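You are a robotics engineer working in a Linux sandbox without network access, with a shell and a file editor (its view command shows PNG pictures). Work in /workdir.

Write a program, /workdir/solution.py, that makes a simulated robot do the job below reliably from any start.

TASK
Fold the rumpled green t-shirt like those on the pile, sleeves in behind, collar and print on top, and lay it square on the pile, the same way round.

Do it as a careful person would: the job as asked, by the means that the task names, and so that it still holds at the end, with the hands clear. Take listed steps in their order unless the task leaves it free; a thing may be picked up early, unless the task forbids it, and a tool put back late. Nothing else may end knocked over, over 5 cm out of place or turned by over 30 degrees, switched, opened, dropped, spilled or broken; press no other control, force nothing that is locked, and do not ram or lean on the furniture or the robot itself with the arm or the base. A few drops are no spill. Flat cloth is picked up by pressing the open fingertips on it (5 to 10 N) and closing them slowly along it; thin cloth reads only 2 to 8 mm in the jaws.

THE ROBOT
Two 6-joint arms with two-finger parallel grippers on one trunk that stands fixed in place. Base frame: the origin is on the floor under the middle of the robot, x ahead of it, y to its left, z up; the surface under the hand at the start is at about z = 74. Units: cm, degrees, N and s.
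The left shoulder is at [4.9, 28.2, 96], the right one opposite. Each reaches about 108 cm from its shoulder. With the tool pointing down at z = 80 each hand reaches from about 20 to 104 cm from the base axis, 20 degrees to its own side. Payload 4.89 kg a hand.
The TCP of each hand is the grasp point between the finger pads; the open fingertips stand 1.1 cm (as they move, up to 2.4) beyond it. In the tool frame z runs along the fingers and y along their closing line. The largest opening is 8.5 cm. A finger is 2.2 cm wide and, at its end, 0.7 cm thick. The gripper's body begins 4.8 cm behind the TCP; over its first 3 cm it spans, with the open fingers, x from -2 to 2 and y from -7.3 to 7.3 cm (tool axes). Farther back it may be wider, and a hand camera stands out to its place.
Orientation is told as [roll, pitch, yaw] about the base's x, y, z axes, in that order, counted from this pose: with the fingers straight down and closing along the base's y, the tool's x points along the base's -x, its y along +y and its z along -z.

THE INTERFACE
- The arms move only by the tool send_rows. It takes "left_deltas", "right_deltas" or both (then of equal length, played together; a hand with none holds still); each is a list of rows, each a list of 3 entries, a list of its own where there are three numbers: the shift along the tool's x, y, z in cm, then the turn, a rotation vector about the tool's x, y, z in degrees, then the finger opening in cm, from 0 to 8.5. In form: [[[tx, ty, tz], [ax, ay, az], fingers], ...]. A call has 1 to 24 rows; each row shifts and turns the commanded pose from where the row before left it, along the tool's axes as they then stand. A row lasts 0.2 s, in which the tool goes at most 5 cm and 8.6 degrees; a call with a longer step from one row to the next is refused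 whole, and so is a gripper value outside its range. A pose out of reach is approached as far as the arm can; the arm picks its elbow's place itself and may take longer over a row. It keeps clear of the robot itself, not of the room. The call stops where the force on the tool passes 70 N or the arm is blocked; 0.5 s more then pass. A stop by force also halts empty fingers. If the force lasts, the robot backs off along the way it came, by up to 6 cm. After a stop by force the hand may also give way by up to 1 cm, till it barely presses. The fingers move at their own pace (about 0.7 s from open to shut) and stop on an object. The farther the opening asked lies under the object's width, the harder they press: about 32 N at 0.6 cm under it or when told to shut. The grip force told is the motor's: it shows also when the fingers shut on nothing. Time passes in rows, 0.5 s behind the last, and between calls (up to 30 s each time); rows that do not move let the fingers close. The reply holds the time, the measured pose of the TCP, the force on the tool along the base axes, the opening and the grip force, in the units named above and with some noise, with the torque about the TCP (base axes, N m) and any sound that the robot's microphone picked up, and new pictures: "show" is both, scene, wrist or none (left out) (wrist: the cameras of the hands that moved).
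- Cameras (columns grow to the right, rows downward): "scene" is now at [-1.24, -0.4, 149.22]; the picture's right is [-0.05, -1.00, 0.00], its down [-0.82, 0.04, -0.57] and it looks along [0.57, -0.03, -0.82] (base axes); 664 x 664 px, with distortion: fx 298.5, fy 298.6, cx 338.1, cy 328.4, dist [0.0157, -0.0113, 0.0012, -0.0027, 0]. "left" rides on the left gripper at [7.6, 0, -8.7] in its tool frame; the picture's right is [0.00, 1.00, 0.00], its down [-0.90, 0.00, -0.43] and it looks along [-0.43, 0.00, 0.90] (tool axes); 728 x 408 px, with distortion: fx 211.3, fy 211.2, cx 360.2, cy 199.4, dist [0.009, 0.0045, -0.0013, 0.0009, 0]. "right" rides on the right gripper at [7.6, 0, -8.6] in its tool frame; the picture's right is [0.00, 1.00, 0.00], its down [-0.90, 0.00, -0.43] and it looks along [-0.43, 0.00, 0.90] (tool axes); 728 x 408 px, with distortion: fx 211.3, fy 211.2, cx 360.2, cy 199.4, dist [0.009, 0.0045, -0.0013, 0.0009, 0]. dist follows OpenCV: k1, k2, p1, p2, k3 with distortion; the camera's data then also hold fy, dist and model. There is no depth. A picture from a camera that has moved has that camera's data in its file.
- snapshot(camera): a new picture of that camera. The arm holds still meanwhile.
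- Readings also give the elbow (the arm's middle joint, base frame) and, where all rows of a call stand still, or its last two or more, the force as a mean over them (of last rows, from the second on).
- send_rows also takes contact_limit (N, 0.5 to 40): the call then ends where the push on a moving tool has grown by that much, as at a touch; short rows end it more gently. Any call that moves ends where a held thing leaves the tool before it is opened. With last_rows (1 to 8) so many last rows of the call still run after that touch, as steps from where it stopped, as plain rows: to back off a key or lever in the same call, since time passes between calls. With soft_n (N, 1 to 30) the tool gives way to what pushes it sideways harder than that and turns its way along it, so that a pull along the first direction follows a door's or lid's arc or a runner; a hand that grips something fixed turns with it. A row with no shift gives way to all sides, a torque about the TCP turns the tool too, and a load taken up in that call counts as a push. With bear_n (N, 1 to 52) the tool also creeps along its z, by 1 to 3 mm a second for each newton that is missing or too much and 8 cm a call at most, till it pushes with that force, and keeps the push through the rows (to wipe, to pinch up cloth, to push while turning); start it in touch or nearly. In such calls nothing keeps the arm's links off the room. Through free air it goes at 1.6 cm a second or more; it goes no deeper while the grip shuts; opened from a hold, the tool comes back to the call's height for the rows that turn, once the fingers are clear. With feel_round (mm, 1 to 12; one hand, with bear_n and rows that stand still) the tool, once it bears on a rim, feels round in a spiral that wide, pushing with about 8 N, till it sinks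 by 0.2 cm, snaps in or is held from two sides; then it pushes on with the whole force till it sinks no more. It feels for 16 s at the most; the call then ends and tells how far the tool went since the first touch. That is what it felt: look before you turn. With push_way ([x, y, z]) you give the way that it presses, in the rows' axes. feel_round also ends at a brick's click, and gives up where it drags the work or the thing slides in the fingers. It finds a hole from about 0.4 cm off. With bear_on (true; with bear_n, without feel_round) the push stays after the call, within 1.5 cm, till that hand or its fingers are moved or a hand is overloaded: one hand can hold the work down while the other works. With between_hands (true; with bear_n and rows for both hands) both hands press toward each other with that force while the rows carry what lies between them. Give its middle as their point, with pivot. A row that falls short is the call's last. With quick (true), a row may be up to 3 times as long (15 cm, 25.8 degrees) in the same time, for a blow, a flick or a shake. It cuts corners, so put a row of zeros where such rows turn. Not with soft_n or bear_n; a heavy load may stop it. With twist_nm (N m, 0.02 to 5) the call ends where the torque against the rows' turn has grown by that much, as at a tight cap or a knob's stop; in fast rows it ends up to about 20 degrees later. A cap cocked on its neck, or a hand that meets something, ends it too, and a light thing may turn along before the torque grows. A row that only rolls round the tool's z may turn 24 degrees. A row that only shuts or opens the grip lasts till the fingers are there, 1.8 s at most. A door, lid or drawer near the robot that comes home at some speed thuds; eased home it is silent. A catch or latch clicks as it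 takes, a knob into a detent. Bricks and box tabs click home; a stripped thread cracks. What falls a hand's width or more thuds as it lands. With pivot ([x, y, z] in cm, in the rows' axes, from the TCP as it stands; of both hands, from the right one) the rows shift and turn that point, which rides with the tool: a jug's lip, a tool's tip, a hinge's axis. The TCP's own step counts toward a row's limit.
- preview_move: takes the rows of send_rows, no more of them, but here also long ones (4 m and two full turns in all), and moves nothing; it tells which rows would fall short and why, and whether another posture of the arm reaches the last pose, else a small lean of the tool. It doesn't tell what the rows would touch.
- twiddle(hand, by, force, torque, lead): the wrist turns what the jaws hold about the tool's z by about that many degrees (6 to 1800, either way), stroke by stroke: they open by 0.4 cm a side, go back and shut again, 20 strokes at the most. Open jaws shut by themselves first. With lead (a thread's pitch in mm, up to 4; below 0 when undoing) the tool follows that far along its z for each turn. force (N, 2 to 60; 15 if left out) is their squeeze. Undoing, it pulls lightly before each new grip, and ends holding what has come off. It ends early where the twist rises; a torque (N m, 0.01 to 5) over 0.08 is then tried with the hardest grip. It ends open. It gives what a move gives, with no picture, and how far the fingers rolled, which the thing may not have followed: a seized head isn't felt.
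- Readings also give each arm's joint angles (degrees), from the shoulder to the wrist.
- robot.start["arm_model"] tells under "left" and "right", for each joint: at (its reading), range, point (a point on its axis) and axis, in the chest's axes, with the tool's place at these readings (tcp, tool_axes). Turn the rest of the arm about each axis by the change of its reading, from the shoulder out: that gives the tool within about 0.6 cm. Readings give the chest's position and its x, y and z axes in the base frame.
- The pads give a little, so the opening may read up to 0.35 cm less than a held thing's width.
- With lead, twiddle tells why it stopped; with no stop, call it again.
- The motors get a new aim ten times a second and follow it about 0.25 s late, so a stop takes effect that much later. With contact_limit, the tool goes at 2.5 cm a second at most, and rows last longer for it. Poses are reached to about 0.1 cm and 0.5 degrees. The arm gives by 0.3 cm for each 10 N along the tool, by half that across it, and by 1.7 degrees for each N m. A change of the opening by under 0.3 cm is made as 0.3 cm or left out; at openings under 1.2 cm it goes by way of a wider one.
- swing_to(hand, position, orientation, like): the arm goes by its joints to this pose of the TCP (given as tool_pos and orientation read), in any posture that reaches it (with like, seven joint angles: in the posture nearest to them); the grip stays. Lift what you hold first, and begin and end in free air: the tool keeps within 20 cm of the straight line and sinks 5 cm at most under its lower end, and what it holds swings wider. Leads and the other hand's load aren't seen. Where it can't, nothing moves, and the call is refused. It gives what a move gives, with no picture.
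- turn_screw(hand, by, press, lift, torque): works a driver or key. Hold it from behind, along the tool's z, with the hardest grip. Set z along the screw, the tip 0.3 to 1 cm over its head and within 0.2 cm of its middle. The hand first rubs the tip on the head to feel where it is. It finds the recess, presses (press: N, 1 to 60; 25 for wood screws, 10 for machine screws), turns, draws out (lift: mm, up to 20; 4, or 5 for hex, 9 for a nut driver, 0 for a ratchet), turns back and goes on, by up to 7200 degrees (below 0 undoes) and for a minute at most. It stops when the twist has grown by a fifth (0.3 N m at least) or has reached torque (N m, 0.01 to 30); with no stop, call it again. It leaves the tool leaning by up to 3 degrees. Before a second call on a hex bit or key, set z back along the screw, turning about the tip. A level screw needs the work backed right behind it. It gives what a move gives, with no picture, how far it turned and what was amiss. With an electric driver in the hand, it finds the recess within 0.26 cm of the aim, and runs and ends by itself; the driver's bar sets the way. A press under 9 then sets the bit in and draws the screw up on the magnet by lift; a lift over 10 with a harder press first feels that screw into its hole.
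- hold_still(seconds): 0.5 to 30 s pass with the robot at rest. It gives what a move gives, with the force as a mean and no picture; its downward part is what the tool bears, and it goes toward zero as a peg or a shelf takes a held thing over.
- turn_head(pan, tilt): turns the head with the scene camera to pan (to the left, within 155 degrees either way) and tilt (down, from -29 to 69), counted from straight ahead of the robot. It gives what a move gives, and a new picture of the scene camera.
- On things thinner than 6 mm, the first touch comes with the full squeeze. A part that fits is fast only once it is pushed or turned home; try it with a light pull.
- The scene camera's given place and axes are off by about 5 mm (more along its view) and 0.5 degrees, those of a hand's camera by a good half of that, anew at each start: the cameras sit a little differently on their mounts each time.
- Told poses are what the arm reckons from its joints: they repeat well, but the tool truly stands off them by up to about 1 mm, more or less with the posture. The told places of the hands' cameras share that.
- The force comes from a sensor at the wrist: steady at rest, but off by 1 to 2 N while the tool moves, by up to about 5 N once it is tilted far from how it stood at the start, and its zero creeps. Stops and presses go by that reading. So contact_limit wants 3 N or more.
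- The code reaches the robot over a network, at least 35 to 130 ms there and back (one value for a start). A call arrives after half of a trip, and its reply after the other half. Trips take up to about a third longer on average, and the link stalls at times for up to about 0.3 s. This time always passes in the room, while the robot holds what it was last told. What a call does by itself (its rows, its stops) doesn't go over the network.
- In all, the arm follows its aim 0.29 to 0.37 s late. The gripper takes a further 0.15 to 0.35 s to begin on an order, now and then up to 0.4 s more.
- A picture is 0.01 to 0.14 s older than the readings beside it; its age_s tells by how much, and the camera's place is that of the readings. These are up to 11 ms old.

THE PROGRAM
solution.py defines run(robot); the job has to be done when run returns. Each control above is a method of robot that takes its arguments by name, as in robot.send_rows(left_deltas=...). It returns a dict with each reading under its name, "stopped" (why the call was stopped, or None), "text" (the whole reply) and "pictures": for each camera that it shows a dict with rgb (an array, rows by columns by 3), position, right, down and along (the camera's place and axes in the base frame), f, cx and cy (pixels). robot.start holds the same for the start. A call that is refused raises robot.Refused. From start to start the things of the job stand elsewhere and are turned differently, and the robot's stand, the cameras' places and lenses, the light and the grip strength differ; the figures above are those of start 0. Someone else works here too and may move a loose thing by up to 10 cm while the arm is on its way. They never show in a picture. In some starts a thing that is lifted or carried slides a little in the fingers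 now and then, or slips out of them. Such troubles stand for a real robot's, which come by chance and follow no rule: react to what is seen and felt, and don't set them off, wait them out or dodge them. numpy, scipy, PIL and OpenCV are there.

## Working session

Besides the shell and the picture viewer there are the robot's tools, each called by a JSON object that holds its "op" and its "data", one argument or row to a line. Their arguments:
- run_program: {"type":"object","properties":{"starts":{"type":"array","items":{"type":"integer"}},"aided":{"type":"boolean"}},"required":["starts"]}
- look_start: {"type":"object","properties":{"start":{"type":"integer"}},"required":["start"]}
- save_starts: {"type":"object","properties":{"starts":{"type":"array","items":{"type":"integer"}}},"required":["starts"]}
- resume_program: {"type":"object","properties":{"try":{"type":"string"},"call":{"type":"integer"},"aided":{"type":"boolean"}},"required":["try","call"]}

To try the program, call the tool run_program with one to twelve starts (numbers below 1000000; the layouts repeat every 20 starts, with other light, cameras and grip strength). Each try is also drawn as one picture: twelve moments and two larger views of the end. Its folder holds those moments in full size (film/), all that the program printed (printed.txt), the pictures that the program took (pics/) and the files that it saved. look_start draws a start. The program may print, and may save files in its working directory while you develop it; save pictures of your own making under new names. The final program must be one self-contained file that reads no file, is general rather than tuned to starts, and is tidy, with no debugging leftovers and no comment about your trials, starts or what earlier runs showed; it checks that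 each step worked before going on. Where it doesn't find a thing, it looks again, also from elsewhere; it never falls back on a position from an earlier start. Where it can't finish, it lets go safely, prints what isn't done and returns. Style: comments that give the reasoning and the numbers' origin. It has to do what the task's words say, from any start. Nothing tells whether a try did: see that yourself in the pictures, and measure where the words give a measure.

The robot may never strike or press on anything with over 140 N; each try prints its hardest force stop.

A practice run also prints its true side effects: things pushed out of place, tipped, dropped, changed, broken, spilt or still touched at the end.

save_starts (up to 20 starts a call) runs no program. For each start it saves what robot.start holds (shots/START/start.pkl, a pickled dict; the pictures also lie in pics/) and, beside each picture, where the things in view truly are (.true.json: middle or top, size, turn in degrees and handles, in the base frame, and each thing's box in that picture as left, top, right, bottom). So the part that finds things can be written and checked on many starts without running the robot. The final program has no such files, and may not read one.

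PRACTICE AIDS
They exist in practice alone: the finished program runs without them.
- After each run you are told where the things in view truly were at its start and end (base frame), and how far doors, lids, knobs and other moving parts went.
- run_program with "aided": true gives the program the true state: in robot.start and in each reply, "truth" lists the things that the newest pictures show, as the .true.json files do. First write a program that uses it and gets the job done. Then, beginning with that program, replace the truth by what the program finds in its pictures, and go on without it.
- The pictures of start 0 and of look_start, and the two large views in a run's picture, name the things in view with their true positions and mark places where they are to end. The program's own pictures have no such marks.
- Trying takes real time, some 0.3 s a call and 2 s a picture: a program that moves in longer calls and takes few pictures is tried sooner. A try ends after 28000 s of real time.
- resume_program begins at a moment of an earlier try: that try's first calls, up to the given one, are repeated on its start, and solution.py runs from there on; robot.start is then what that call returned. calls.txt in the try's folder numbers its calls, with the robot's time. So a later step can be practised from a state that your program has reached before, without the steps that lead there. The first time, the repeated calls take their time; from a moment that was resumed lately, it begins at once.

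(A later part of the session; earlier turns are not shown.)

{"op": "run_program", "data": {
  "starts": [112,113,114,115,116,117,118,119,120,123,126,131],
  "aided": true
}}

```text
start 112: the program ran to its end; ended at 126 s after 43 calls; force stops 0; side effects: none; picture: runs/022_start112/film.png
truly, at the start (base frame, cm): green t-shirt middle [55.3, -5.5, 74.9], its own corners (two of the hem, then the upper outer ends) [[46.0, -13.3, 74.2], [33.5, 4.8, 74.3], [69.3, 18.5, 74.2], [52.0, -26.2, 74.1]], the middle of its top edge [74.7, -10.1, 74.2], 69% lying open; box of collar cards middle [91.4, -25.5, 76.5], turned -87.0 degrees; folded green t-shirt middle [48.4, -42.8, 77.1], turned -89.0 degrees; folded green t-shirt middle [49.2, -42.3, 75.0], turned -91.0 degrees; box of shirt bags middle [91.4, -48.5, 76.0], turned -92.0 degrees
truly, at the end (base frame, cm): green t-shirt middle [47.9, -42.6, 79.3], its own corners (two of the hem, then the upper outer ends) [[59.6, -38.4, 79.5], [59.4, -47.6, 79.4], [53.6, -43.6, 79.1], [55.4, -41.6, 78.7]], the middle of its top edge [60.0, -44.0, 78.9], 29% lying open; folded green t-shirt middle [48.4, -42.8, 77.1], turned -89.0 degrees; folded green t-shirt middle [49.2, -42.3, 75.0], turned -91.0 degrees
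done

start 113: the program ran to its end; ended at 136 s after 43 calls; force stops 0; side effects: none; picture: runs/022_start113/film.png
truly, at the start (base frame, cm): green t-shirt middle [54.1, 6.4, 74.9], its own corners (two of the hem, then the upper outer ends) [[45.0, -1.7, 74.2], [32.0, 16.0, 74.3], [67.3, 30.8, 74.2], [51.4, -14.4, 74.1]], the middle of its top edge [73.6, 2.4, 74.2], 68% lying open; box of size stickers middle [86.4, 41.5, 75.7], turned -97.0 degrees; folded green t-shirt middle [43.4, -37.8, 77.1], turned -89.0 degrees; box of swing tags middle [86.4, 54.5, 76.2], turned -86.0 degrees; folded green t-shirt middle [44.2, -37.3, 75.0], turned -91.0 degrees
truly, at the end (base frame, cm): green t-shirt middle [42.2, -37.9, 79.4], its own corners (two of the hem, then the upper outer ends) [[53.7, -34.2, 78.8], [52.3, -43.8, 80.0], [48.8, -38.1, 80.6], [47.8, -38.9, 79.1]], the middle of its top edge [54.1, -37.4, 78.5], 28% lying open; folded green t-shirt middle [43.4, -37.8, 77.1], turned -89.0 degrees; folded green t-shirt middle [44.2, -37.3, 75.0], turned -91.0 degrees
done

start 114: the program ran to its end; ended at 141 s after 43 calls; force stops 0; side effects: none; picture: runs/022_start114/film.png
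truly, at the start (base frame, cm): green t-shirt middle [53.0, -0.4, 74.9], its own corners (two of the hem, then the upper outer ends) [[46.5, -10.7, 74.2], [29.1, 2.7, 74.3], [59.0, 26.7, 74.2], [56.2, -21.1, 74.1]], the middle of its top edge [72.9, 1.2, 74.2], 69% lying open; folded green t-shirt middle [43.4, -42.8, 77.1], turned -89.0 degrees; folded green t-shirt middle [44.2, -42.3, 75.0], turned -91.0 degrees; box of collar cards middle [86.4, -25.5, 76.5], turned -87.0 degrees; box of shirt bags middle [86.4, -48.5, 76.0], turned -92.0 degrees
truly, at the end (base frame, cm): green t-shirt middle [42.3, -42.2, 79.4], its own corners (two of the hem, then the upper outer ends) [[52.7, -38.8, 79.6], [53.1, -46.8, 79.2], [46.5, -40.3, 80.6], [47.4, -42.0, 79.5]], the middle of its top edge [54.6, -41.8, 78.3], 29% lying open; folded green t-shirt middle [43.4, -42.8, 77.1], turned -89.0 degrees; folded green t-shirt middle [44.2, -42.3, 75.0], turned -91.0 degrees
done

start 115: the program ran to its end; ended at 129 s after 43 calls; force stops 0; side effects: none; picture: runs/022_start115/film.png
truly, at the start (base frame, cm): green t-shirt middle [53.0, 3.4, 74.9], its own corners (two of the hem, then the upper outer ends) [[41.3, 0.2, 74.2], [37.5, 21.8, 74.3], [75.8, 19.2, 74.2], [41.3, -14.0, 74.1]], the middle of its top edge [68.7, -9.0, 74.2], 68% lying open; folded green t-shirt middle [48.4, -37.8, 77.1], turned -89.0 degrees; folded green t-shirt middle [49.2, -37.3, 75.0], turned -91.0 degrees; box of size stickers middle [91.4, 41.5, 75.7], turned -97.0 degrees; box of swing tags middle [91.4, 54.5, 76.2], turned -86.0 degrees
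truly, at the end (base frame, cm): green t-shirt middle [47.9, -37.6, 79.3], its own corners (two of the hem, then the upper outer ends) [[59.6, -34.2, 79.0], [59.4, -43.4, 79.4], [53.2, -37.5, 78.6], [54.2, -33.8, 79.1]], the middle of its top edge [59.9, -37.9, 78.8], 29% lying open; folded green t-shirt middle [48.4, -37.8, 77.1], turned -89.0 degrees; folded green t-shirt middle [49.2, -37.3, 75.0], turned -91.0 degrees
done

start 116: the program ran to its end; ended at 137 s after 43 calls; force stops 0; side effects: none; picture: runs/022_start116/film.png
truly, at the start (base frame, cm): green t-shirt middle [55.8, -2.5, 74.9], its own corners (two of the hem, then the upper outer ends) [[45.9, -9.5, 74.2], [34.9, 9.5, 74.3], [71.8, 20.2, 74.3], [50.7, -22.9, 74.1]], the middle of its top edge [74.7, -8.8, 74.2], 68% lying open; folded green t-shirt middle [48.4, -37.8, 77.1], turned -89.0 degrees; folded green t-shirt middle [49.2, -37.3, 75.0], turned -91.0 degrees; box of size stickers middle [91.4, 41.5, 75.7], turned -97.0 degrees; box of collar cards middle [91.4, -20.5, 76.5], turned -87.0 degrees; box of swing tags middle [91.4, 54.5, 76.2], turned -86.0 degrees; box of shirt bags middle [91.4, -43.5, 76.0], turned -92.0 degrees
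truly, at the end (base frame, cm): green t-shirt middle [48.0, -38.1, 79.4], its own corners (two of the hem, then the upper outer ends) [[59.7, -35.2, 79.0], [59.0, -42.9, 79.2], [54.4, -39.1, 80.0], [54.1, -38.3, 78.7]], the middle of its top edge [60.2, -38.5, 78.8], 29% lying open; folded green t-shirt middle [48.4, -37.8, 77.1], turned -89.0 degrees; folded green t-shirt middle [49.2, -37.3, 75.0], turned -91.0 degrees
done

start 117: the program ran to its end; ended at 137 s after 43 calls; force stops 0; side effects: none; picture: runs/022_start117/film.png
truly, at the start (base frame, cm): green t-shirt middle [61.6, 0.7, 74.9], its own corners (two of the hem, then the upper outer ends) [[53.1, -8.1, 74.2], [38.8, 8.6, 74.3], [73.0, 25.9, 74.2], [60.4, -20.3, 74.1]], the middle of its top edge [81.4, -1.9, 74.2], 68% lying open; folded green t-shirt middle [53.4, -42.8, 77.1], turned -89.0 degrees; folded green t-shirt middle [54.2, -42.3, 75.0], turned -91.0 degrees; box of collar cards middle [96.4, -25.5, 76.5], turned -87.0 degrees; box of shirt bags middle [96.4, -48.5, 76.0], turned -92.0 degrees; box of size stickers middle [96.4, 36.5, 75.7], turned -97.0 degrees
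truly, at the end (base frame, cm): green t-shirt middle [53.0, -42.4, 79.5], its own corners (two of the hem, then the upper outer ends) [[64.7, -38.7, 79.2], [65.0, -47.5, 79.0], [57.7, -39.5, 80.6], [59.0, -40.2, 78.7]], the middle of its top edge [65.1, -43.1, 78.8], 27% lying open; folded green t-shirt middle [53.1, -42.8, 77.1], turned -89.0 degrees; folded green t-shirt middle [54.2, -42.3, 75.0], turned -91.0 degrees
done

start 118: the program ran to its end; ended at 134 s after 43 calls; force stops 0; side effects: none; picture: runs/022_start118/film.png
truly, at the start (base frame, cm): green t-shirt middle [52.5, -0.3, 74.9], its own corners (two of the hem, then the upper outer ends) [[41.0, -4.0, 74.2], [36.2, 17.4, 74.3], [74.5, 16.6, 74.3], [41.6, -18.2, 74.1]], the middle of its top edge [68.8, -11.9, 74.2], 68% lying open; folded green t-shirt middle [48.4, -42.8, 77.1], turned -89.0 degrees; folded green t-shirt middle [49.2, -42.3, 75.0], turned -91.0 degrees; box of shirt bags middle [91.4, -48.5, 76.0], turned -92.0 degrees; box of collar cards middle [91.4, -25.5, 76.5], turned -87.0 degrees
truly, at the end (base frame, cm): green t-shirt middle [47.9, -43.0, 79.5], its own corners (two of the hem, then the upper outer ends) [[60.1, -38.8, 78.8], [58.8, -48.2, 79.2], [53.1, -43.1, 79.3], [54.1, -43.0, 78.9]], the middle of its top edge [60.1, -43.8, 78.6], 27% lying open; folded green t-shirt middle [48.4, -42.8, 77.1], turned -89.0 degrees; folded green t-shirt middle [49.2, -42.3, 75.0], turned -91.0 degrees
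done

start 119: the program ran to its end; ended at 141 s after 43 calls; force stops 0; side effects: none; picture: runs/022_start119/film.png
truly, at the start (base frame, cm): green t-shirt middle [57.3, 1.4, 74.9], its own corners (two of the hem, then the upper outer ends) [[45.6, -1.5, 74.2], [42.2, 20.2, 74.3], [80.4, 16.8, 74.2], [45.3, -15.8, 74.1]], the middle of its top edge [72.8, -11.3, 74.2], 68% lying open; folded green t-shirt middle [53.4, -42.8, 77.1], turned -89.0 degrees; folded green t-shirt middle [54.2, -42.3, 75.0], turned -91.0 degrees; box of collar cards middle [96.4, -25.5, 76.5], turned -87.0 degrees
truly, at the end (base frame, cm): green t-shirt middle [52.8, -42.0, 79.5], its own corners (two of the hem, then the upper outer ends) [[64.2, -39.3, 78.9], [65.4, -46.0, 79.2], [54.9, -39.4, 79.9], [58.6, -42.4, 78.7]], the middle of its top edge [64.9, -44.0, 79.5], 27% lying open; folded green t-shirt middle [53.4, -42.8, 77.1], turned -89.0 degrees; folded green t-shirt middle [54.2, -42.3, 75.0], turned -91.0 degrees
done

start 120: the program ran to its end; ended at 138 s after 43 calls; force stops 0; side effects: none; picture: runs/022_start120/film.png
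truly, at the start (base frame, cm): green t-shirt middle [45.2, -1.3, 74.9], its own corners (two of the hem, then the upper outer ends) [[35.3, -8.3, 74.2], [24.3, 10.7, 74.3], [61.2, 21.4, 74.2], [40.1, -21.7, 74.1]], the middle of its top edge [64.1, -7.5, 74.2], 69% lying open; folded green t-shirt middle [43.4, -37.8, 77.1], turned -89.0 degrees; folded green t-shirt middle [44.2, -37.3, 75.0], turned -91.0 degrees; box of collar cards middle [86.4, -20.5, 76.5], turned -87.0 degrees; box of size stickers middle [86.4, 41.5, 75.7], turned -97.0 degrees; box of shirt bags middle [86.4, -43.5, 76.0], turned -92.0 degrees; box of swing tags middle [86.4, 54.5, 76.2], turned -86.0 degrees
truly, at the end (base frame, cm): green t-shirt middle [43.0, -37.6, 79.4], its own corners (two of the hem, then the upper outer ends) [[55.1, -34.6, 78.9], [54.2, -42.4, 79.1], [49.0, -37.1, 80.0], [46.8, -39.3, 78.6]], the middle of its top edge [55.1, -38.4, 79.1], 27% lying open; folded green t-shirt middle [43.4, -37.8, 77.1], turned -89.0 degrees; folded green t-shirt middle [44.2, -37.3, 75.0], turned -91.0 degrees
done

start 123: the program ran to its end; ended at 133 s after 43 calls; force stops 0; side effects: none; picture: runs/022_start123/film.png
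truly, at the start (base frame, cm): green t-shirt middle [56.3, 0.7, 74.9], its own corners (two of the hem, then the upper outer ends) [[47.2, -7.4, 74.2], [34.2, 10.4, 74.3], [69.6, 25.0, 74.2], [53.5, -20.1, 74.1]], the middle of its top edge [75.8, -3.4, 74.2], 68% lying open; folded green t-shirt middle [48.4, -42.8, 77.1], turned -89.0 degrees; folded green t-shirt middle [49.2, -42.3, 75.0], turned -91.0 degrees; box of size stickers middle [91.4, 36.5, 75.7], turned -97.0 degrees; box of swing tags middle [91.4, 49.5, 76.2], turned -86.0 degrees
truly, at the end (base frame, cm): green t-shirt middle [48.1, -42.7, 79.4], its own corners (two of the hem, then the upper outer ends) [[59.6, -41.0, 79.2], [58.7, -46.7, 79.2], [55.1, -43.4, 79.7], [54.2, -39.4, 79.1]], the middle of its top edge [60.4, -42.3, 79.2], 28% lying open; folded green t-shirt middle [48.4, -42.8, 77.1], turned -89.0 degrees; folded green t-shirt middle [49.2, -42.3, 75.0], turned -91.0 degrees
done

start 126: the program ran to its end; ended at 136 s after 43 calls; force stops 0; side effects: none; picture: runs/022_start126/film.png
truly, at the start (base frame, cm): green t-shirt middle [60.8, -4.6, 74.9], its own corners (two of the hem, then the upper outer ends) [[54.2, -14.8, 74.2], [37.0, -1.2, 74.3], [67.3, 22.4, 74.2], [63.7, -25.4, 74.1]], the middle of its top edge [80.8, -3.3, 74.2], 69% lying open; folded green t-shirt middle [53.4, -47.8, 77.1], turned -89.0 degrees; folded green t-shirt middle [54.2, -47.3, 75.0], turned -91.0 degrees
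truly, at the end (base frame, cm): green t-shirt middle [52.8, -47.9, 79.4], its own corners (two of the hem, then the upper outer ends) [[64.1, -43.1, 78.7], [63.3, -52.3, 79.2], [59.0, -47.7, 79.7], [58.9, -47.6, 78.8]], the middle of its top edge [65.1, -47.8, 78.3], 28% lying open; folded green t-shirt middle [53.4, -47.8, 77.1], turned -89.0 degrees; folded green t-shirt middle [54.2, -47.3, 75.0], turned -91.0 degrees
done

start 131: the program ran to its end; ended at 389 s after 119 calls; force stops 0; side effects: none; picture: runs/022_start131/film.png
truly, at the start (base frame, cm): green t-shirt middle [66.0, -5.3, 74.9], its own corners (two of the hem, then the upper outer ends) [[59.2, -15.4, 74.2], [42.2, -1.5, 74.3], [72.9, 21.5, 74.2], [68.5, -26.2, 74.1]], the middle of its top edge [86.0, -4.4, 74.2], 69% lying open; folded green t-shirt middle [58.4, -47.8, 77.1], turned -89.0 degrees; folded green t-shirt middle [59.2, -47.3, 75.0], turned -91.0 degrees
truly, at the end (base frame, cm): green t-shirt middle [73.8, 2.0, 74.8], its own corners (two of the hem, then the upper outer ends) [[75.5, -9.9, 74.2], [83.7, -5.9, 77.3], [88.7, 22.7, 76.2], [45.4, 0.1, 74.4]], the middle of its top edge [66.0, 20.6, 74.5], 69% lying open
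Looking again: the left hand cannot reach [ 74. -43. 100.].
Looking again: the left hand cannot reach [ 74. -42. 100.].
the shirt could not be folded and laid on the pile
```

```bash
cd /workdir; diff main.py main_v4.py | head -20; mv runs/022_start131 runs/x022_start131; python meas.py 022; python m3.py 022 | tail -1 | cut -c1-300; mv runs/x022_start131 runs/022_start131; for s in 112 113 114 115 116 117 118 119 120 123 126; do echo -n "$s $(grep -o 'T top [0-9.]*' runs/022_start$s/log.txt | cut -c7- | tail -2| tr '\n' ' ') | "; done; echo; grep -E "STACK|pile \[|TROUBLE|PUT_DOWN|shoulders|FOLD|ROLL" runs/022_start131/log.txt | cut -c1-110; python fin2.py 022 112,113,114,115,116,117 4 && python -c "
import cv2;a=cv2.imread('v/a.png')[399:];cv2.imwrite('v/a1.png',a)" && python fin2.py 022 118,119,120,123,126,126 4 && python -c "
import cv2,numpy as np;cv2.imwrite('v/a.png',np.vstack([cv2.imread('v/a1.png'),cv2.imread('v/a.png')[399:]]))"
```

```text
695c695
<             return reaches("left", *pose(pile, 16, PILE + 19, forward)["left"][:2])
---
>             return reaches("left", *pose(pile, 13.5, PILE + 20.5, forward)["left"][:2])
723,725c723,725
<         arms.move(together(pose(pile, 16, PILE + 22, forward), pose(pile, 16, PILE + 18.5, forward),
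<                            pose(pile, 8, PILE + 18, forward), pose(pile, 0, PILE + 14.5, forward / 2),
<                            pose(pile, -6.5, PILE + 8, 5), pose(pile, -9.7, PILE + 1.8)), step=2.5)
---
>         arms.move(together(pose(pile, 13.5, PILE + 20.5, forward), pose(pile, 7.5, PILE + 19.5, forward),
>                            pose(pile, 0, PILE + 14.5, forward / 2), pose(pile, -6, PILE + 7, 5),
>                            pose(pile, -9.7, PILE + 1.8)), step=2.5)
112 tip 22.7 -22.3 w0.21/26 h  8.4  9.7  9.7 |strip W 19.6 19.4 L 9.8 R10.2 |pk u -12.3 12.5 v -12.3 10.8 W 21.8/23.1 out L0.2 R1.1 col -0.6 fill 0.89
113 tip 25.0 -23.3 w0.33/38 h  8.3  9.2  8.4 |strip W 19.0 19.0 L 9.5 R10.5 |pk u -13.7 11.3 v -11.9 10.7 W 20.8/22.7 out L0.9 R1.0 col  0.3 fill 0.88
114 tip 24.6 -22.8 w0.38/12 h  9.5 10.2  8.9 |strip W 20.0 20.2 L10.3 R 9.5 |pk u -13.1 11.7 v -10.5 11.7 W 21.2/22.2 out L0.9 R0.2 col  0.2 fill 0.91
115 tip 22.8 -23.2 w0.28/23 h  8.3  9.5 10.0 |strip W 18.8 20.0 L 9.3 R10.5 |pk u -12.7 12.7 v -12.7 11.0 W 21.4/23.7 out L0.5 R1.7 col  0.6 fill 0.88
116 tip 24.8 -23.3 w0.39/25 h  9.5  9.4  9.5 |strip W 20.0 19.4 L 9.2 R10.2 |pk u -12.1 12.9 v -11.8 9.8 W 20.4/21.5 out L0.3 R0.8 col  0.3 fill 0.91
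117 tip 23.0 -23.3 w0.61/11 h  8.7  8.7  8.5 |strip W 19.5 18.6 L 8.6 R 9.6 |pk u -12.3 12.7 v -10.7 10.2 W 20.0/20.9 out L0.2 R0.7 col -0.1 fill 0.92
118 tip 23.4 -25.2 w0.48/25 h  9.9  9.9  8.6 |strip W 20.0 19.6 L10.4 R 8.8 |pk u -12.7 12.3 v -10.9 9.6 W 20.0/20.5 out L0.1 R0.3 col -0.7 fill 0.93
119 tip 21.5 -23.5 w0.4 /19 h  8.3  8.1  7.6 |strip W 19.2 17.8 L 9.9 R 7.5 |pk u -13.0 12.5 v -10.2 10.9 W 20.2/21.1 out L0.7 R0.2 col -1.2 fill 0.91
120 tip 23.6 -23.2 w0.35/37 h  9.1  9.7  9.5 |strip W 20.0 19.4 L 9.0 R10.4 |pk u -11.9 13.1 v -11.3 10.8 W 20.2/22.1 out L0.5 R1.3 col  0.1 fill 0.88
123 tip 24.0 -23.8 w0.36/23 h  8.9  9.2  9.8 |strip W 19.2 18.8 L 8.4 R10.2 |pk u -12.3 13.1 v -11.8 10.6 W 21.0/22.3 out L0.2 R1.2 col  1.2 fill 0.90
126 tip 22.3 -25.5 w0.48/41 h  8.9  9.6  9.1 |strip W 19.6 19.4 L 9.2 R 9.6 |pk u -12.5 12.7 v -11.8 10.7 W 21.0/22.4 out L0.8 R0.6 col  0.0 fill 0.89
{'s': 117.55, 'cf': -0.06, 'tipu': 38.26, 'tipv': 23.41, 'hc': 0.59, 'hl': 9.64, 'e39': 9.67, 'e4': 8.97, 'L': 9.43, 'R': 9.73, 'W24': 19.25, 'W3': 19.54, 'pr': 0.15, 'pL': 11.02, 'pR': 11.03, 'col': 0.0, 'W': 22.05}
112 77.5 81.5  | 113 77.0 82.0  | 114 76.9 81.6  | 115 77.1 81.9  | 116 77.5 82.0  | 117 77.0 81.9  | 118 77.0 83.3  | 119 77.1 81.7  | 120 78.0 81.9  | 123 77.8 81.8  | 126 77.1 81.8  | 
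[c2 4s/10] shoulders True face_up False area 1240
[c12 38s/290] FOLD_LEFT frame [40.   3.7] 0.3 edges [[-17.9, -17.7, -17.8, -17.8, -21.9, -21.7, -14.7], [17.7,
[c21 68s/522] ROLL frame [39.9  4.3] -0.0 edges [[-17.3, -17.1, -17.3, -17.3, -21.7, -22.3, -15.5], [9.9, 9.9,
[c30 97s/725] STACK frame [ 39.7 -16.8] 3.6 edges [[-10.5, -10.4, -10.2, -9.8, -9.7, -9.5, -9.5], [10.2, 10.3,
[c30 97s/725] pile [ 58.4 -48.3] 0.0 [23.2 20.6] print [30.6  0.1]
[c35 119s/1004] TROUBLE the left hand cannot reach [ 74. -43. 100.] ::  F[-0.6, -0.1] l [71.9, -42.6, 29.2] w0
[c35 119s/1004] PUT_DOWN
[c36 123s/1055] TROUBLE stopped in row 16 (left hand): the arm was blocked (forearm on something outside); the
[c38 129s/1104] shoulders False face_up True area 322
[c49 167s/1306] shoulders False face_up False area 612
[c59 197s/1455] shoulders True face_up True area 1119
[c69 231s/1598] FOLD_LEFT frame [40.7  1.7] 1.0 edges [[-17.2, -17.5, -17.6, -17.6, -22.7, -26.0, -11.3], [17.
[c78 258s/1718] ROLL frame [40.4  2.6] -0.8 edges [[-17.1, -17.4, -17.3, -17.3, -22.0, -25.3, -11.8], [9.9, 10
[c87 286s/1838] STACK frame [ 39.8 -18.6] 2.0 edges [[-10.5, -10.3, -10.2, -10.0, -10.1, -9.9, -10.6], [10.1, 
[c87 286s/1838] pile [ 58.4 -48.2] 0.0 [23.2 20.8] print [30.6 -0.2]
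[c92 304s/1945] TROUBLE the left hand cannot reach [ 74. -42. 100.] ::  F[-0.3, 0.2] l [71.8, -42.3, 29.1] w0.
[c92 304s/1945] PUT_DOWN
[c98 317s/2018] shoulders False face_up True area 275
[c109 353s/2159] shoulders False face_up False area 568
```

View /workdir/v/a.png

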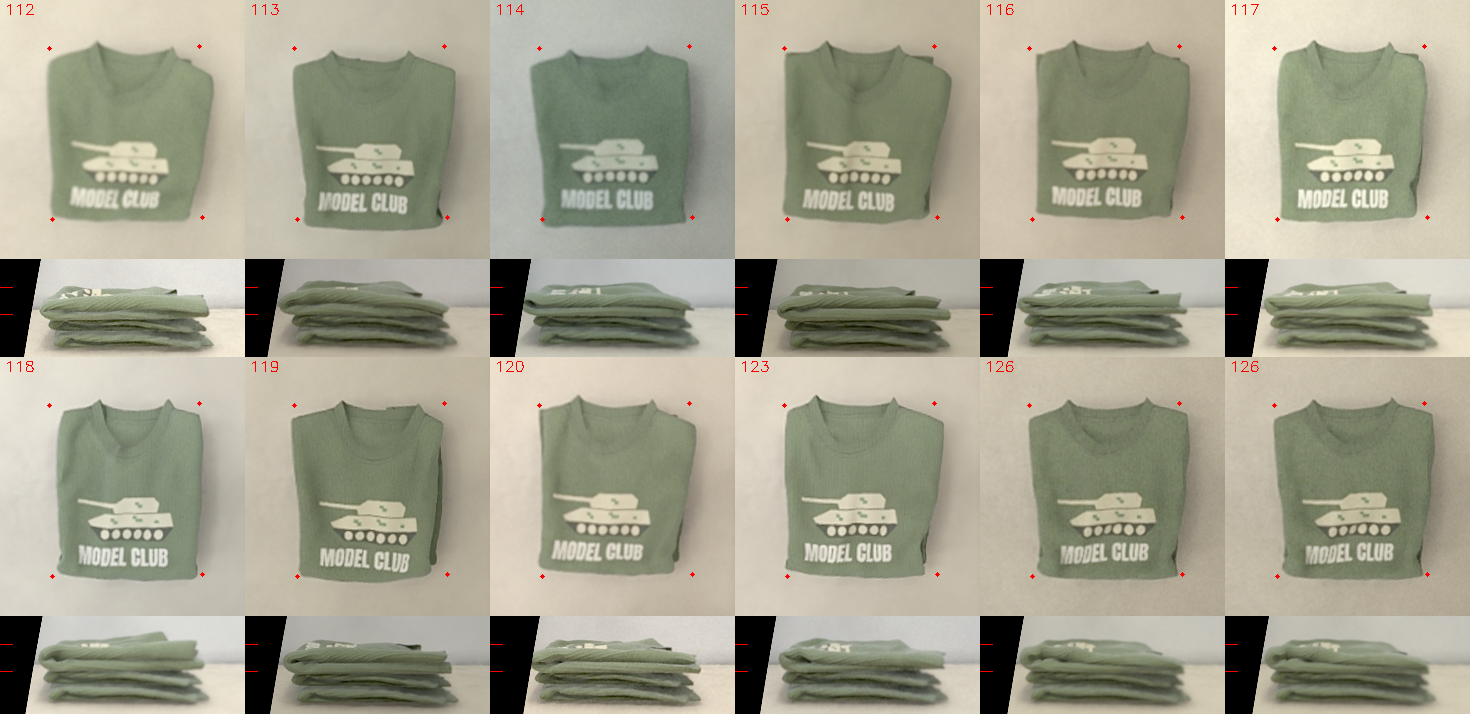

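```bash
cd /workdir && wc -l main.py && sed -n 1,330p main.py
```

```text
774 main.py
"""Fold the rumpled t-shirt and lay it on the pile.

The shirts on the pile lie print up with their collars away from the robot. The loose one is
  1. lifted by both shoulders and drawn out flat, back up and collar away from the robot,
  2. folded in on the left, sleeve and all,
  3. rolled over onto its right sleeve, which leaves a strip with the print up,
  4. pinched across its middle, so that it hangs in half, and laid on the pile.
After each step the robot looks, and the shape that it sees decides which step is due. A shirt in
none of these shapes is drawn out by its corners till the shoulders can be taken again.

Units are cm, degrees and N. On a shirt, u runs from the hem to the collar and v to the left.
"""
import math

import cv2
import numpy as np
from scipy.spatial.transform import Rotation

TABLE = 74.0
PILE = 4.1  # The pile's height: two folded shirts, 21.5 wide and 24.4 long.
SIDE = {"left": 1, "right": -1}

# The left half of the flat shirt's outline (u, v), measured from above: hem, cuff, sleeve tip,
# shoulder seam, foot and point of the collar.
HEM, CUFF, TIP = (0, 17.3), (27.8, 21.3), (36.3, 26.9)
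SEAM, NECK, COLLAR = (43, 15), (46, 7), (47.7, 5.9)

# The long folds lie this far from the middle. With the bulge of its folds, and shoulders that
# spread a little as it is laid down, the packet then comes out as wide as the pile.
HINGE = 9.6


class Trouble(Exception):
    """A step did not go as planned."""


# ---------------------------------------------------------------- geometry

def unit(angle):
    return np.array([math.cos(math.radians(angle)), math.sin(math.radians(angle))])


def compass(xy):
    return math.degrees(math.atan2(xy[1], xy[0]))


class Frame:
    """Coordinates (u, v) on the table: an origin and the compass angle of u."""

    def __init__(self, origin, angle):
        self.origin, self.angle = np.array(origin, float), angle
        self.axes = np.array([unit(angle), unit(angle + 90)])

    def uv(self, xy):
        return (np.asarray(xy)[..., :2] - self.origin) @ self.axes.T

    def xy(self, u, v):
        return self.origin + np.array([u, v]) @ self.axes

    def onto(self, us, vs):
        """The frame whose u runs along the line through these points."""
        slope, offset = fit_line(us, vs)
        return Frame(self.xy(0, offset), self.angle + compass((1, slope)))


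def fit_line(us, vs):
    """Slope and offset by medians, which a tucked corner or a bulge doesn't sway."""
    us, vs = us[np.isfinite(vs)], vs[np.isfinite(vs)]
    if len(us) < 4:
        return 0, 0
    i, j = np.triu_indices(len(us), len(us) // 3)
    slope = np.median((vs[j] - vs[i]) / (us[j] - us[i]))
    return slope, np.median(vs - slope * us)


def along(line, distances, closed=False):
    """The points at these distances along a line of points."""
    line = np.vstack([line, line[:1]]) if closed else np.array(line, float)
    run = np.append(0, np.cumsum(np.linalg.norm(np.diff(line, axis=0), axis=1)))
    distances = np.mod(distances, run[-1]) if closed else distances
    return np.stack([np.interp(distances, run, line[:, k]) for k in (0, 1)], -1)


DOWN = np.diag([-1.0, 1.0, -1.0])


def fingers_down(yaw):
    return Rotation.from_euler("z", yaw, degrees=True).as_matrix() @ DOWN


def closing_along(hand, way):
    """Fingers down that close along this compass angle, with the camera on the hand's outer side."""
    return fingers_down(way - 90 * SIDE[hand])


def leaned(lean, way):
    """The turn that swings hanging fingertips by `lean` toward the compass angle `way`."""
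    return Rotation.from_rotvec(np.append(unit(way - 90), 0) * lean, degrees=True).as_matrix()


def tip_ahead(opening):
    """How far the fingertips stand beyond the TCP: 2.4 when shut, 1.1 when open, on an arc."""
    return 2.4 - 5.3 * (1 - math.sqrt(1 - ((opening / 2 - 0.5) / 5.7) ** 2))


def reaches(hand, tip, rot):
    """Whether upper arm and forearm (82 cm together) can span this pose with a bent elbow.

    From the arm's model: it swings about an upright axis at (6, +-42) in a plane 13.3 cm aside
    from the wrist, which lies 26.6 cm behind the shut fingertips and 10 cm from the forearm's end.
    """
    wrist = tip - 26.6 * rot[:, 2] - [6, 42 * SIDE[hand], 96]
    aside = math.degrees(math.asin(13.3 / max(math.hypot(*wrist[:2]), 14)))
    out = np.append(unit(compass(wrist) + SIDE[hand] * aside), 0)
    link = np.cross(rot[:, 2], [-out[1], out[0], 0])
    wrist -= 10 * link / np.linalg.norm(link)
    return math.hypot(wrist @ out, wrist[2]) <= 79.5


def within_reach(hand, tip, rot):
    """The orientation, leaned away from the shoulder just as far as the reach demands."""
    way = compass(tip[:2] - [6, 42 * SIDE[hand]])
    for lean in range(55):
        if reaches(hand, tip, leaned(lean, way) @ rot):
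            return leaned(lean, way) @ rot
    raise Trouble(f"the {hand} hand cannot reach {np.round(tip)}")


def at(xy, height, rot, opening=None):
    """A waypoint: the fingertips `height` over the table. No opening: the grip stays."""
    return np.array([xy[0], xy[1], TABLE + height]), rot, opening


def together(*poses):
    """Turn poses for several hands into a list of waypoints for each hand."""
    return {hand: [pose[hand] for pose in poses] for hand in poses[0]}


# ---------------------------------------------------------------- moving

class Arms:
    def __init__(self, robot):
        self.robot, self.read = robot, dict(robot.start)
        self.opening = {hand: min(self.width(hand), 8.5) for hand in SIDE}

    def width(self, hand):
        return self.read[hand + "_width"]

    def tcp(self, hand):
        return np.array(self.read[hand + "_tool_pos"])

    def rot(self, hand):
        return Rotation.from_euler("xyz", self.read[hand + "_orientation"], degrees=True).as_matrix() @ DOWN

    def tip(self, hand):
        return self.tcp(hand) + self.rot(hand)[:, 2] * tip_ahead(self.opening[hand])

    def send(self, rows, **options):
        """Play rows. False where the call ended early because cloth left the jaws, which may be
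        no more than a passing ridge: the caller goes on, and checks the grip afterwards."""
        try:
            self.read.update(self.robot.send_rows(**{hand + "_deltas": r for hand, r in rows.items()}, **options))
        except self.robot.Refused as why:
            raise Trouble(f"a move was refused: {why}")
        self.opening.update({hand: r[-1][2] for hand, r in rows.items()})
        stopped = self.read["stopped"]
        if stopped and "left the tool" not in stopped:
            raise Trouble(stopped)
        return not stopped

    def plan(self, ways, step):
        """The rows for straight lines through the waypoints, the hands in time with each other,
        and for each row the waypoint that it heads for and where it leaves the TCPs."""
        now = {hand: (self.tcp(hand), self.rot(hand)) for hand in ways}
        opening, rows, track = dict(self.opening), {hand: [] for hand in ways}, []
        for number, goals in enumerate(zip(*ways.values())):
            legs, count = {}, 1
            for hand, (tip, rot, wanted) in zip(ways, goals):
                opening[hand] = opening[hand] if wanted is None else float(wanted)
                rot = within_reach(hand, tip, rot)
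                tcp = tip - rot[:, 2] * tip_ahead(opening[hand])
                shift, turn = tcp - now[hand][0], Rotation.from_matrix(now[hand][1].T @ rot).as_rotvec(degrees=True)
                # A row may hold 5 cm and 8.6 degrees.
                count = max(count, math.ceil(np.linalg.norm(shift) / step), math.ceil(np.linalg.norm(turn) / 8.4))
                legs[hand], now[hand] = (*now[hand], shift, turn), (tcp, rot)
            for i in range(count):
                for hand, (_, rot, shift, turn) in legs.items():
                    axes = rot @ Rotation.from_rotvec(turn * i / count, degrees=True).as_matrix()
                    rows[hand].append([(shift @ axes / count).tolist(), (turn / count).tolist(), opening[hand]])
                track.append((number, np.array([tcp + shift * (i + 1) / count for tcp, _, shift, _ in legs.values()])))
        return rows, track

    def move(self, ways, step=4.5, show="none"):
        """Take the hands through their waypoints at `step` cm a row; returns the pictures at the end."""
        def miss(row):
            return np.linalg.norm(track[row][1] - [self.tcp(hand) for hand in ways], axis=1).max()

        rows, track = self.plan(ways, step)
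        for part in np.array_split(np.arange(len(track)), math.ceil(len(track) / 24)):
            if not self.send({hand: r[part[0]:part[-1] + 1] for hand, r in rows.items()},
                             show=show if part[-1] == len(track) - 1 else "none"):
                number = track[min(part, key=miss)][0]
                return self.move({hand: way[number:] for hand, way in ways.items()}, step, show)
            if miss(part[-1]) > 2:
                raise Trouble("a hand fell short of its aim")
        return self.read.get("pictures")

    def shift(self, hands, *offsets):
        """Move by these offsets from where the hands stand, without turning."""
        self.move({hand: [(self.tip(hand) + offset, self.rot(hand), None) for offset in offsets] for hand in hands})

    def stay(self, hands, openings, **options):
        return self.send({hand: [[[0, 0, 0], [0, 0, 0], float(w)] for w in openings] for hand in hands}, **options)

    def close_on_cloth(self, hands, opening):
        """Bear on the cloth and close slowly, so that the fingertips gather a ridge between them."""
        openings = [opening] * 3 + list(np.arange(opening - 0.4, 0.1, -0.4)) + [0, 0]
        for _ in range(5):
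            if self.stay(hands, openings, bear_n=7.5):
                break
            openings = [w for w in openings if w <= max(0, *map(self.width, hands))]
        self.check_grip(hands)

    def check_grip(self, hands):
        """Cloth reads 0.2 to 0.8 cm in the jaws, and empty jaws read 0."""
        for hand in hands:
            if self.width(hand) < 0.1:
                raise Trouble(f"the {hand} hand holds no cloth")

    def shake(self, hands):
        """Cloth can cling to an opened finger. A lift takes it along; a short shake drops it in place."""
        self.send({hand: [[(up * self.rot(hand)[2]).tolist(), [0, 0, 0], self.opening[hand]]
                          for up in (3, 0, -3, 0, 3, 0, -3, 0)] for hand in hands}, quick=True)

    def release(self, hands):
        """Open a little and draw the fingers out lengthwise, which leaves the cloth as it lies."""
        self.stay(hands, [2.5])
        self.move({hand: [(self.tip(hand) - 3.5 * self.rot(hand)[:, 2], self.rot(hand), None)] for hand in hands})
        self.shake(hands)
        self.shift(hands, (0, 0, 9))


# ---------------------------------------------------------------- seeing

PX = 5  # Pixels to a cm in the plan of the table; the cameras give 3 to 5.
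CORNER = np.array([10.0, -80.0])
GRID = np.dstack(np.meshgrid(np.arange(10, 105, 1 / PX), np.arange(-80, 65, 1 / PX), indexing="ij"))


def in_plan(picture, image, z):
    """An image of this camera laid on the plane at height z, and where the camera sees that plane."""
    ray = np.dstack([GRID, np.full(GRID.shape[:2], z)]) - picture["position"]
    depth = np.maximum(ray @ picture["along"], 1e-3)
    x, y = np.clip(ray @ picture["right"] / depth, -3, 3), np.clip(ray @ picture["down"] / depth, -3, 3)
    k1, k2, p1, p2, k3 = picture.get("dist", np.zeros(5))
    r2 = x * x + y * y
    scale = 1 + r2 * (k1 + r2 * (k2 + r2 * k3))
    col = picture["f"] * (x * scale + 2 * p1 * x * y + p2 * (r2 + 2 * x * x)) + picture["cx"]
    row = picture.get("fy", picture["f"]) * (y * scale + p1 * (r2 + 2 * y * y) + 2 * p2 * x * y) + picture["cy"]
    height, width = image.shape
    seen = (r2 < 4) & (col > 1) & (col < width - 2) & (row > 1) & (row < height - 2)
    if height < width:
        seen &= row < 215  # A hand's camera has the fingers in its picture from row 222 on.
    return cv2.remap(image, col.astype("f4"), row.astype("f4"), cv2.INTER_LINEAR), seen


def greenness(picture):
    """Above 0 on green cloth, and not on its print.

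    Ratios of colours ignore shade. 2 log G - log R - log B is 0.4 to 0.55 on the cloth, by the
    camera's cast, and 0.38 less on the table, so the bar is set from the cloth in the picture.
    The other terms rule out blue things and the print, which is nearly twice as light.
    """
    r, g, b = np.log(cv2.GaussianBlur(picture["rgb"].astype("f4"), (0, 0), 0.8) + 6).transpose(2, 0, 1)
    green, yellow = 2 * g - r - b, g - b
    sure = (green > 0.32) & (yellow > 0.2) & (g > 3.8)
    if sure.sum() < 300:
        return np.full_like(g, -1)
    return np.minimum.reduce([green - np.median(green[sure]) + 0.21, 2 * (yellow - np.median(yellow[sure]) + 0.18),
                              0.6 * (np.median(g[sure]) + 0.38 - g)]).astype("f4")


def green_plan(pictures, height):
    """Where there is green at this height over the table, and where the hands' cameras saw.

    Both hands have to agree, which trims what a raised part hides from one of them. The scene
    camera is coarser and less well placed, so it only fills in what they don't see.
    """
    score = np.full(GRID.shape[:2], np.inf, "f4")
    for hand in SIDE.keys() & pictures.keys():
        green, seen = in_plan(pictures[hand], greenness(pictures[hand]), TABLE + height)
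        score[seen] = np.minimum(score, green)[seen]
    close = np.isfinite(score)
    score[~close] = -1
    if "scene" in pictures:
        green, seen = in_plan(pictures["scene"], greenness(pictures["scene"]), TABLE + height)
        score[seen & ~close] = green[seen & ~close]
    mask = (cv2.GaussianBlur(score, (0, 0), 1) > 0).astype("u1")
    return cv2.morphologyEx(mask, cv2.MORPH_OPEN, np.ones((3, 3), "u1")), close


class Patch:
    """One piece of cloth in the plan: its outline, its points and those of a print on it."""

    def __init__(self, contour, green):
        self.outline = contour[:, 0, ::-1] / PX + CORNER
        filled = cv2.drawContours(np.zeros_like(green), [contour], -1, 1, -1)
        hull = cv2.drawContours(np.zeros_like(green), [cv2.convexHull(contour)], -1, 1, -1)
        self.points, self.middle = GRID[filled > 0], GRID[hull > 0].mean(0)
        # The print covers 75 cm2 and shows as holes in the green. On a folded shirt it runs up to
        # the fold and may open into the outline, so there it is sought within the hull.
        self.face_up = np.sum(filled > green) / PX ** 2 > 25
        self.print = GRID[cv2.erode(hull, np.ones((3 * PX, 3 * PX), "u1")) > green]
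        self.shows_print = len(self.print) / PX ** 2 > 25
        rim = cv2.approxPolyDP(self.outline.astype("f4"), 0.25, True)  # Without the pixels' steps.
        self.rim, self.around = rim[::1 if cv2.contourArea(rim, True) < 0 else -1, 0], cv2.arcLength(rim, True)

    def walk(self, distances):
        """The points this far clockwise round the outline, as complex numbers x + iy."""
        return along(self.rim, distances, closed=True) @ [1, 1j]

    def edges(self, frame, us):
        """The right and the left edge (v) at each of these u; nan where there is no cloth."""
        u, v = frame.uv(self.points).T
        cuts = [v[abs(u - line) < 0.3] for line in us]
        return np.array([(cut.min(), cut.max()) if len(cut) else (np.nan, np.nan) for cut in cuts]).T

    def box(self):
        """The frame in the middle of the tightest rectangle round it, and that one's length and width."""
        turned = Frame((0, 0), (cv2.minAreaRect(self.outline.astype("f4"))[2] + 45) % 90 - 45)
```

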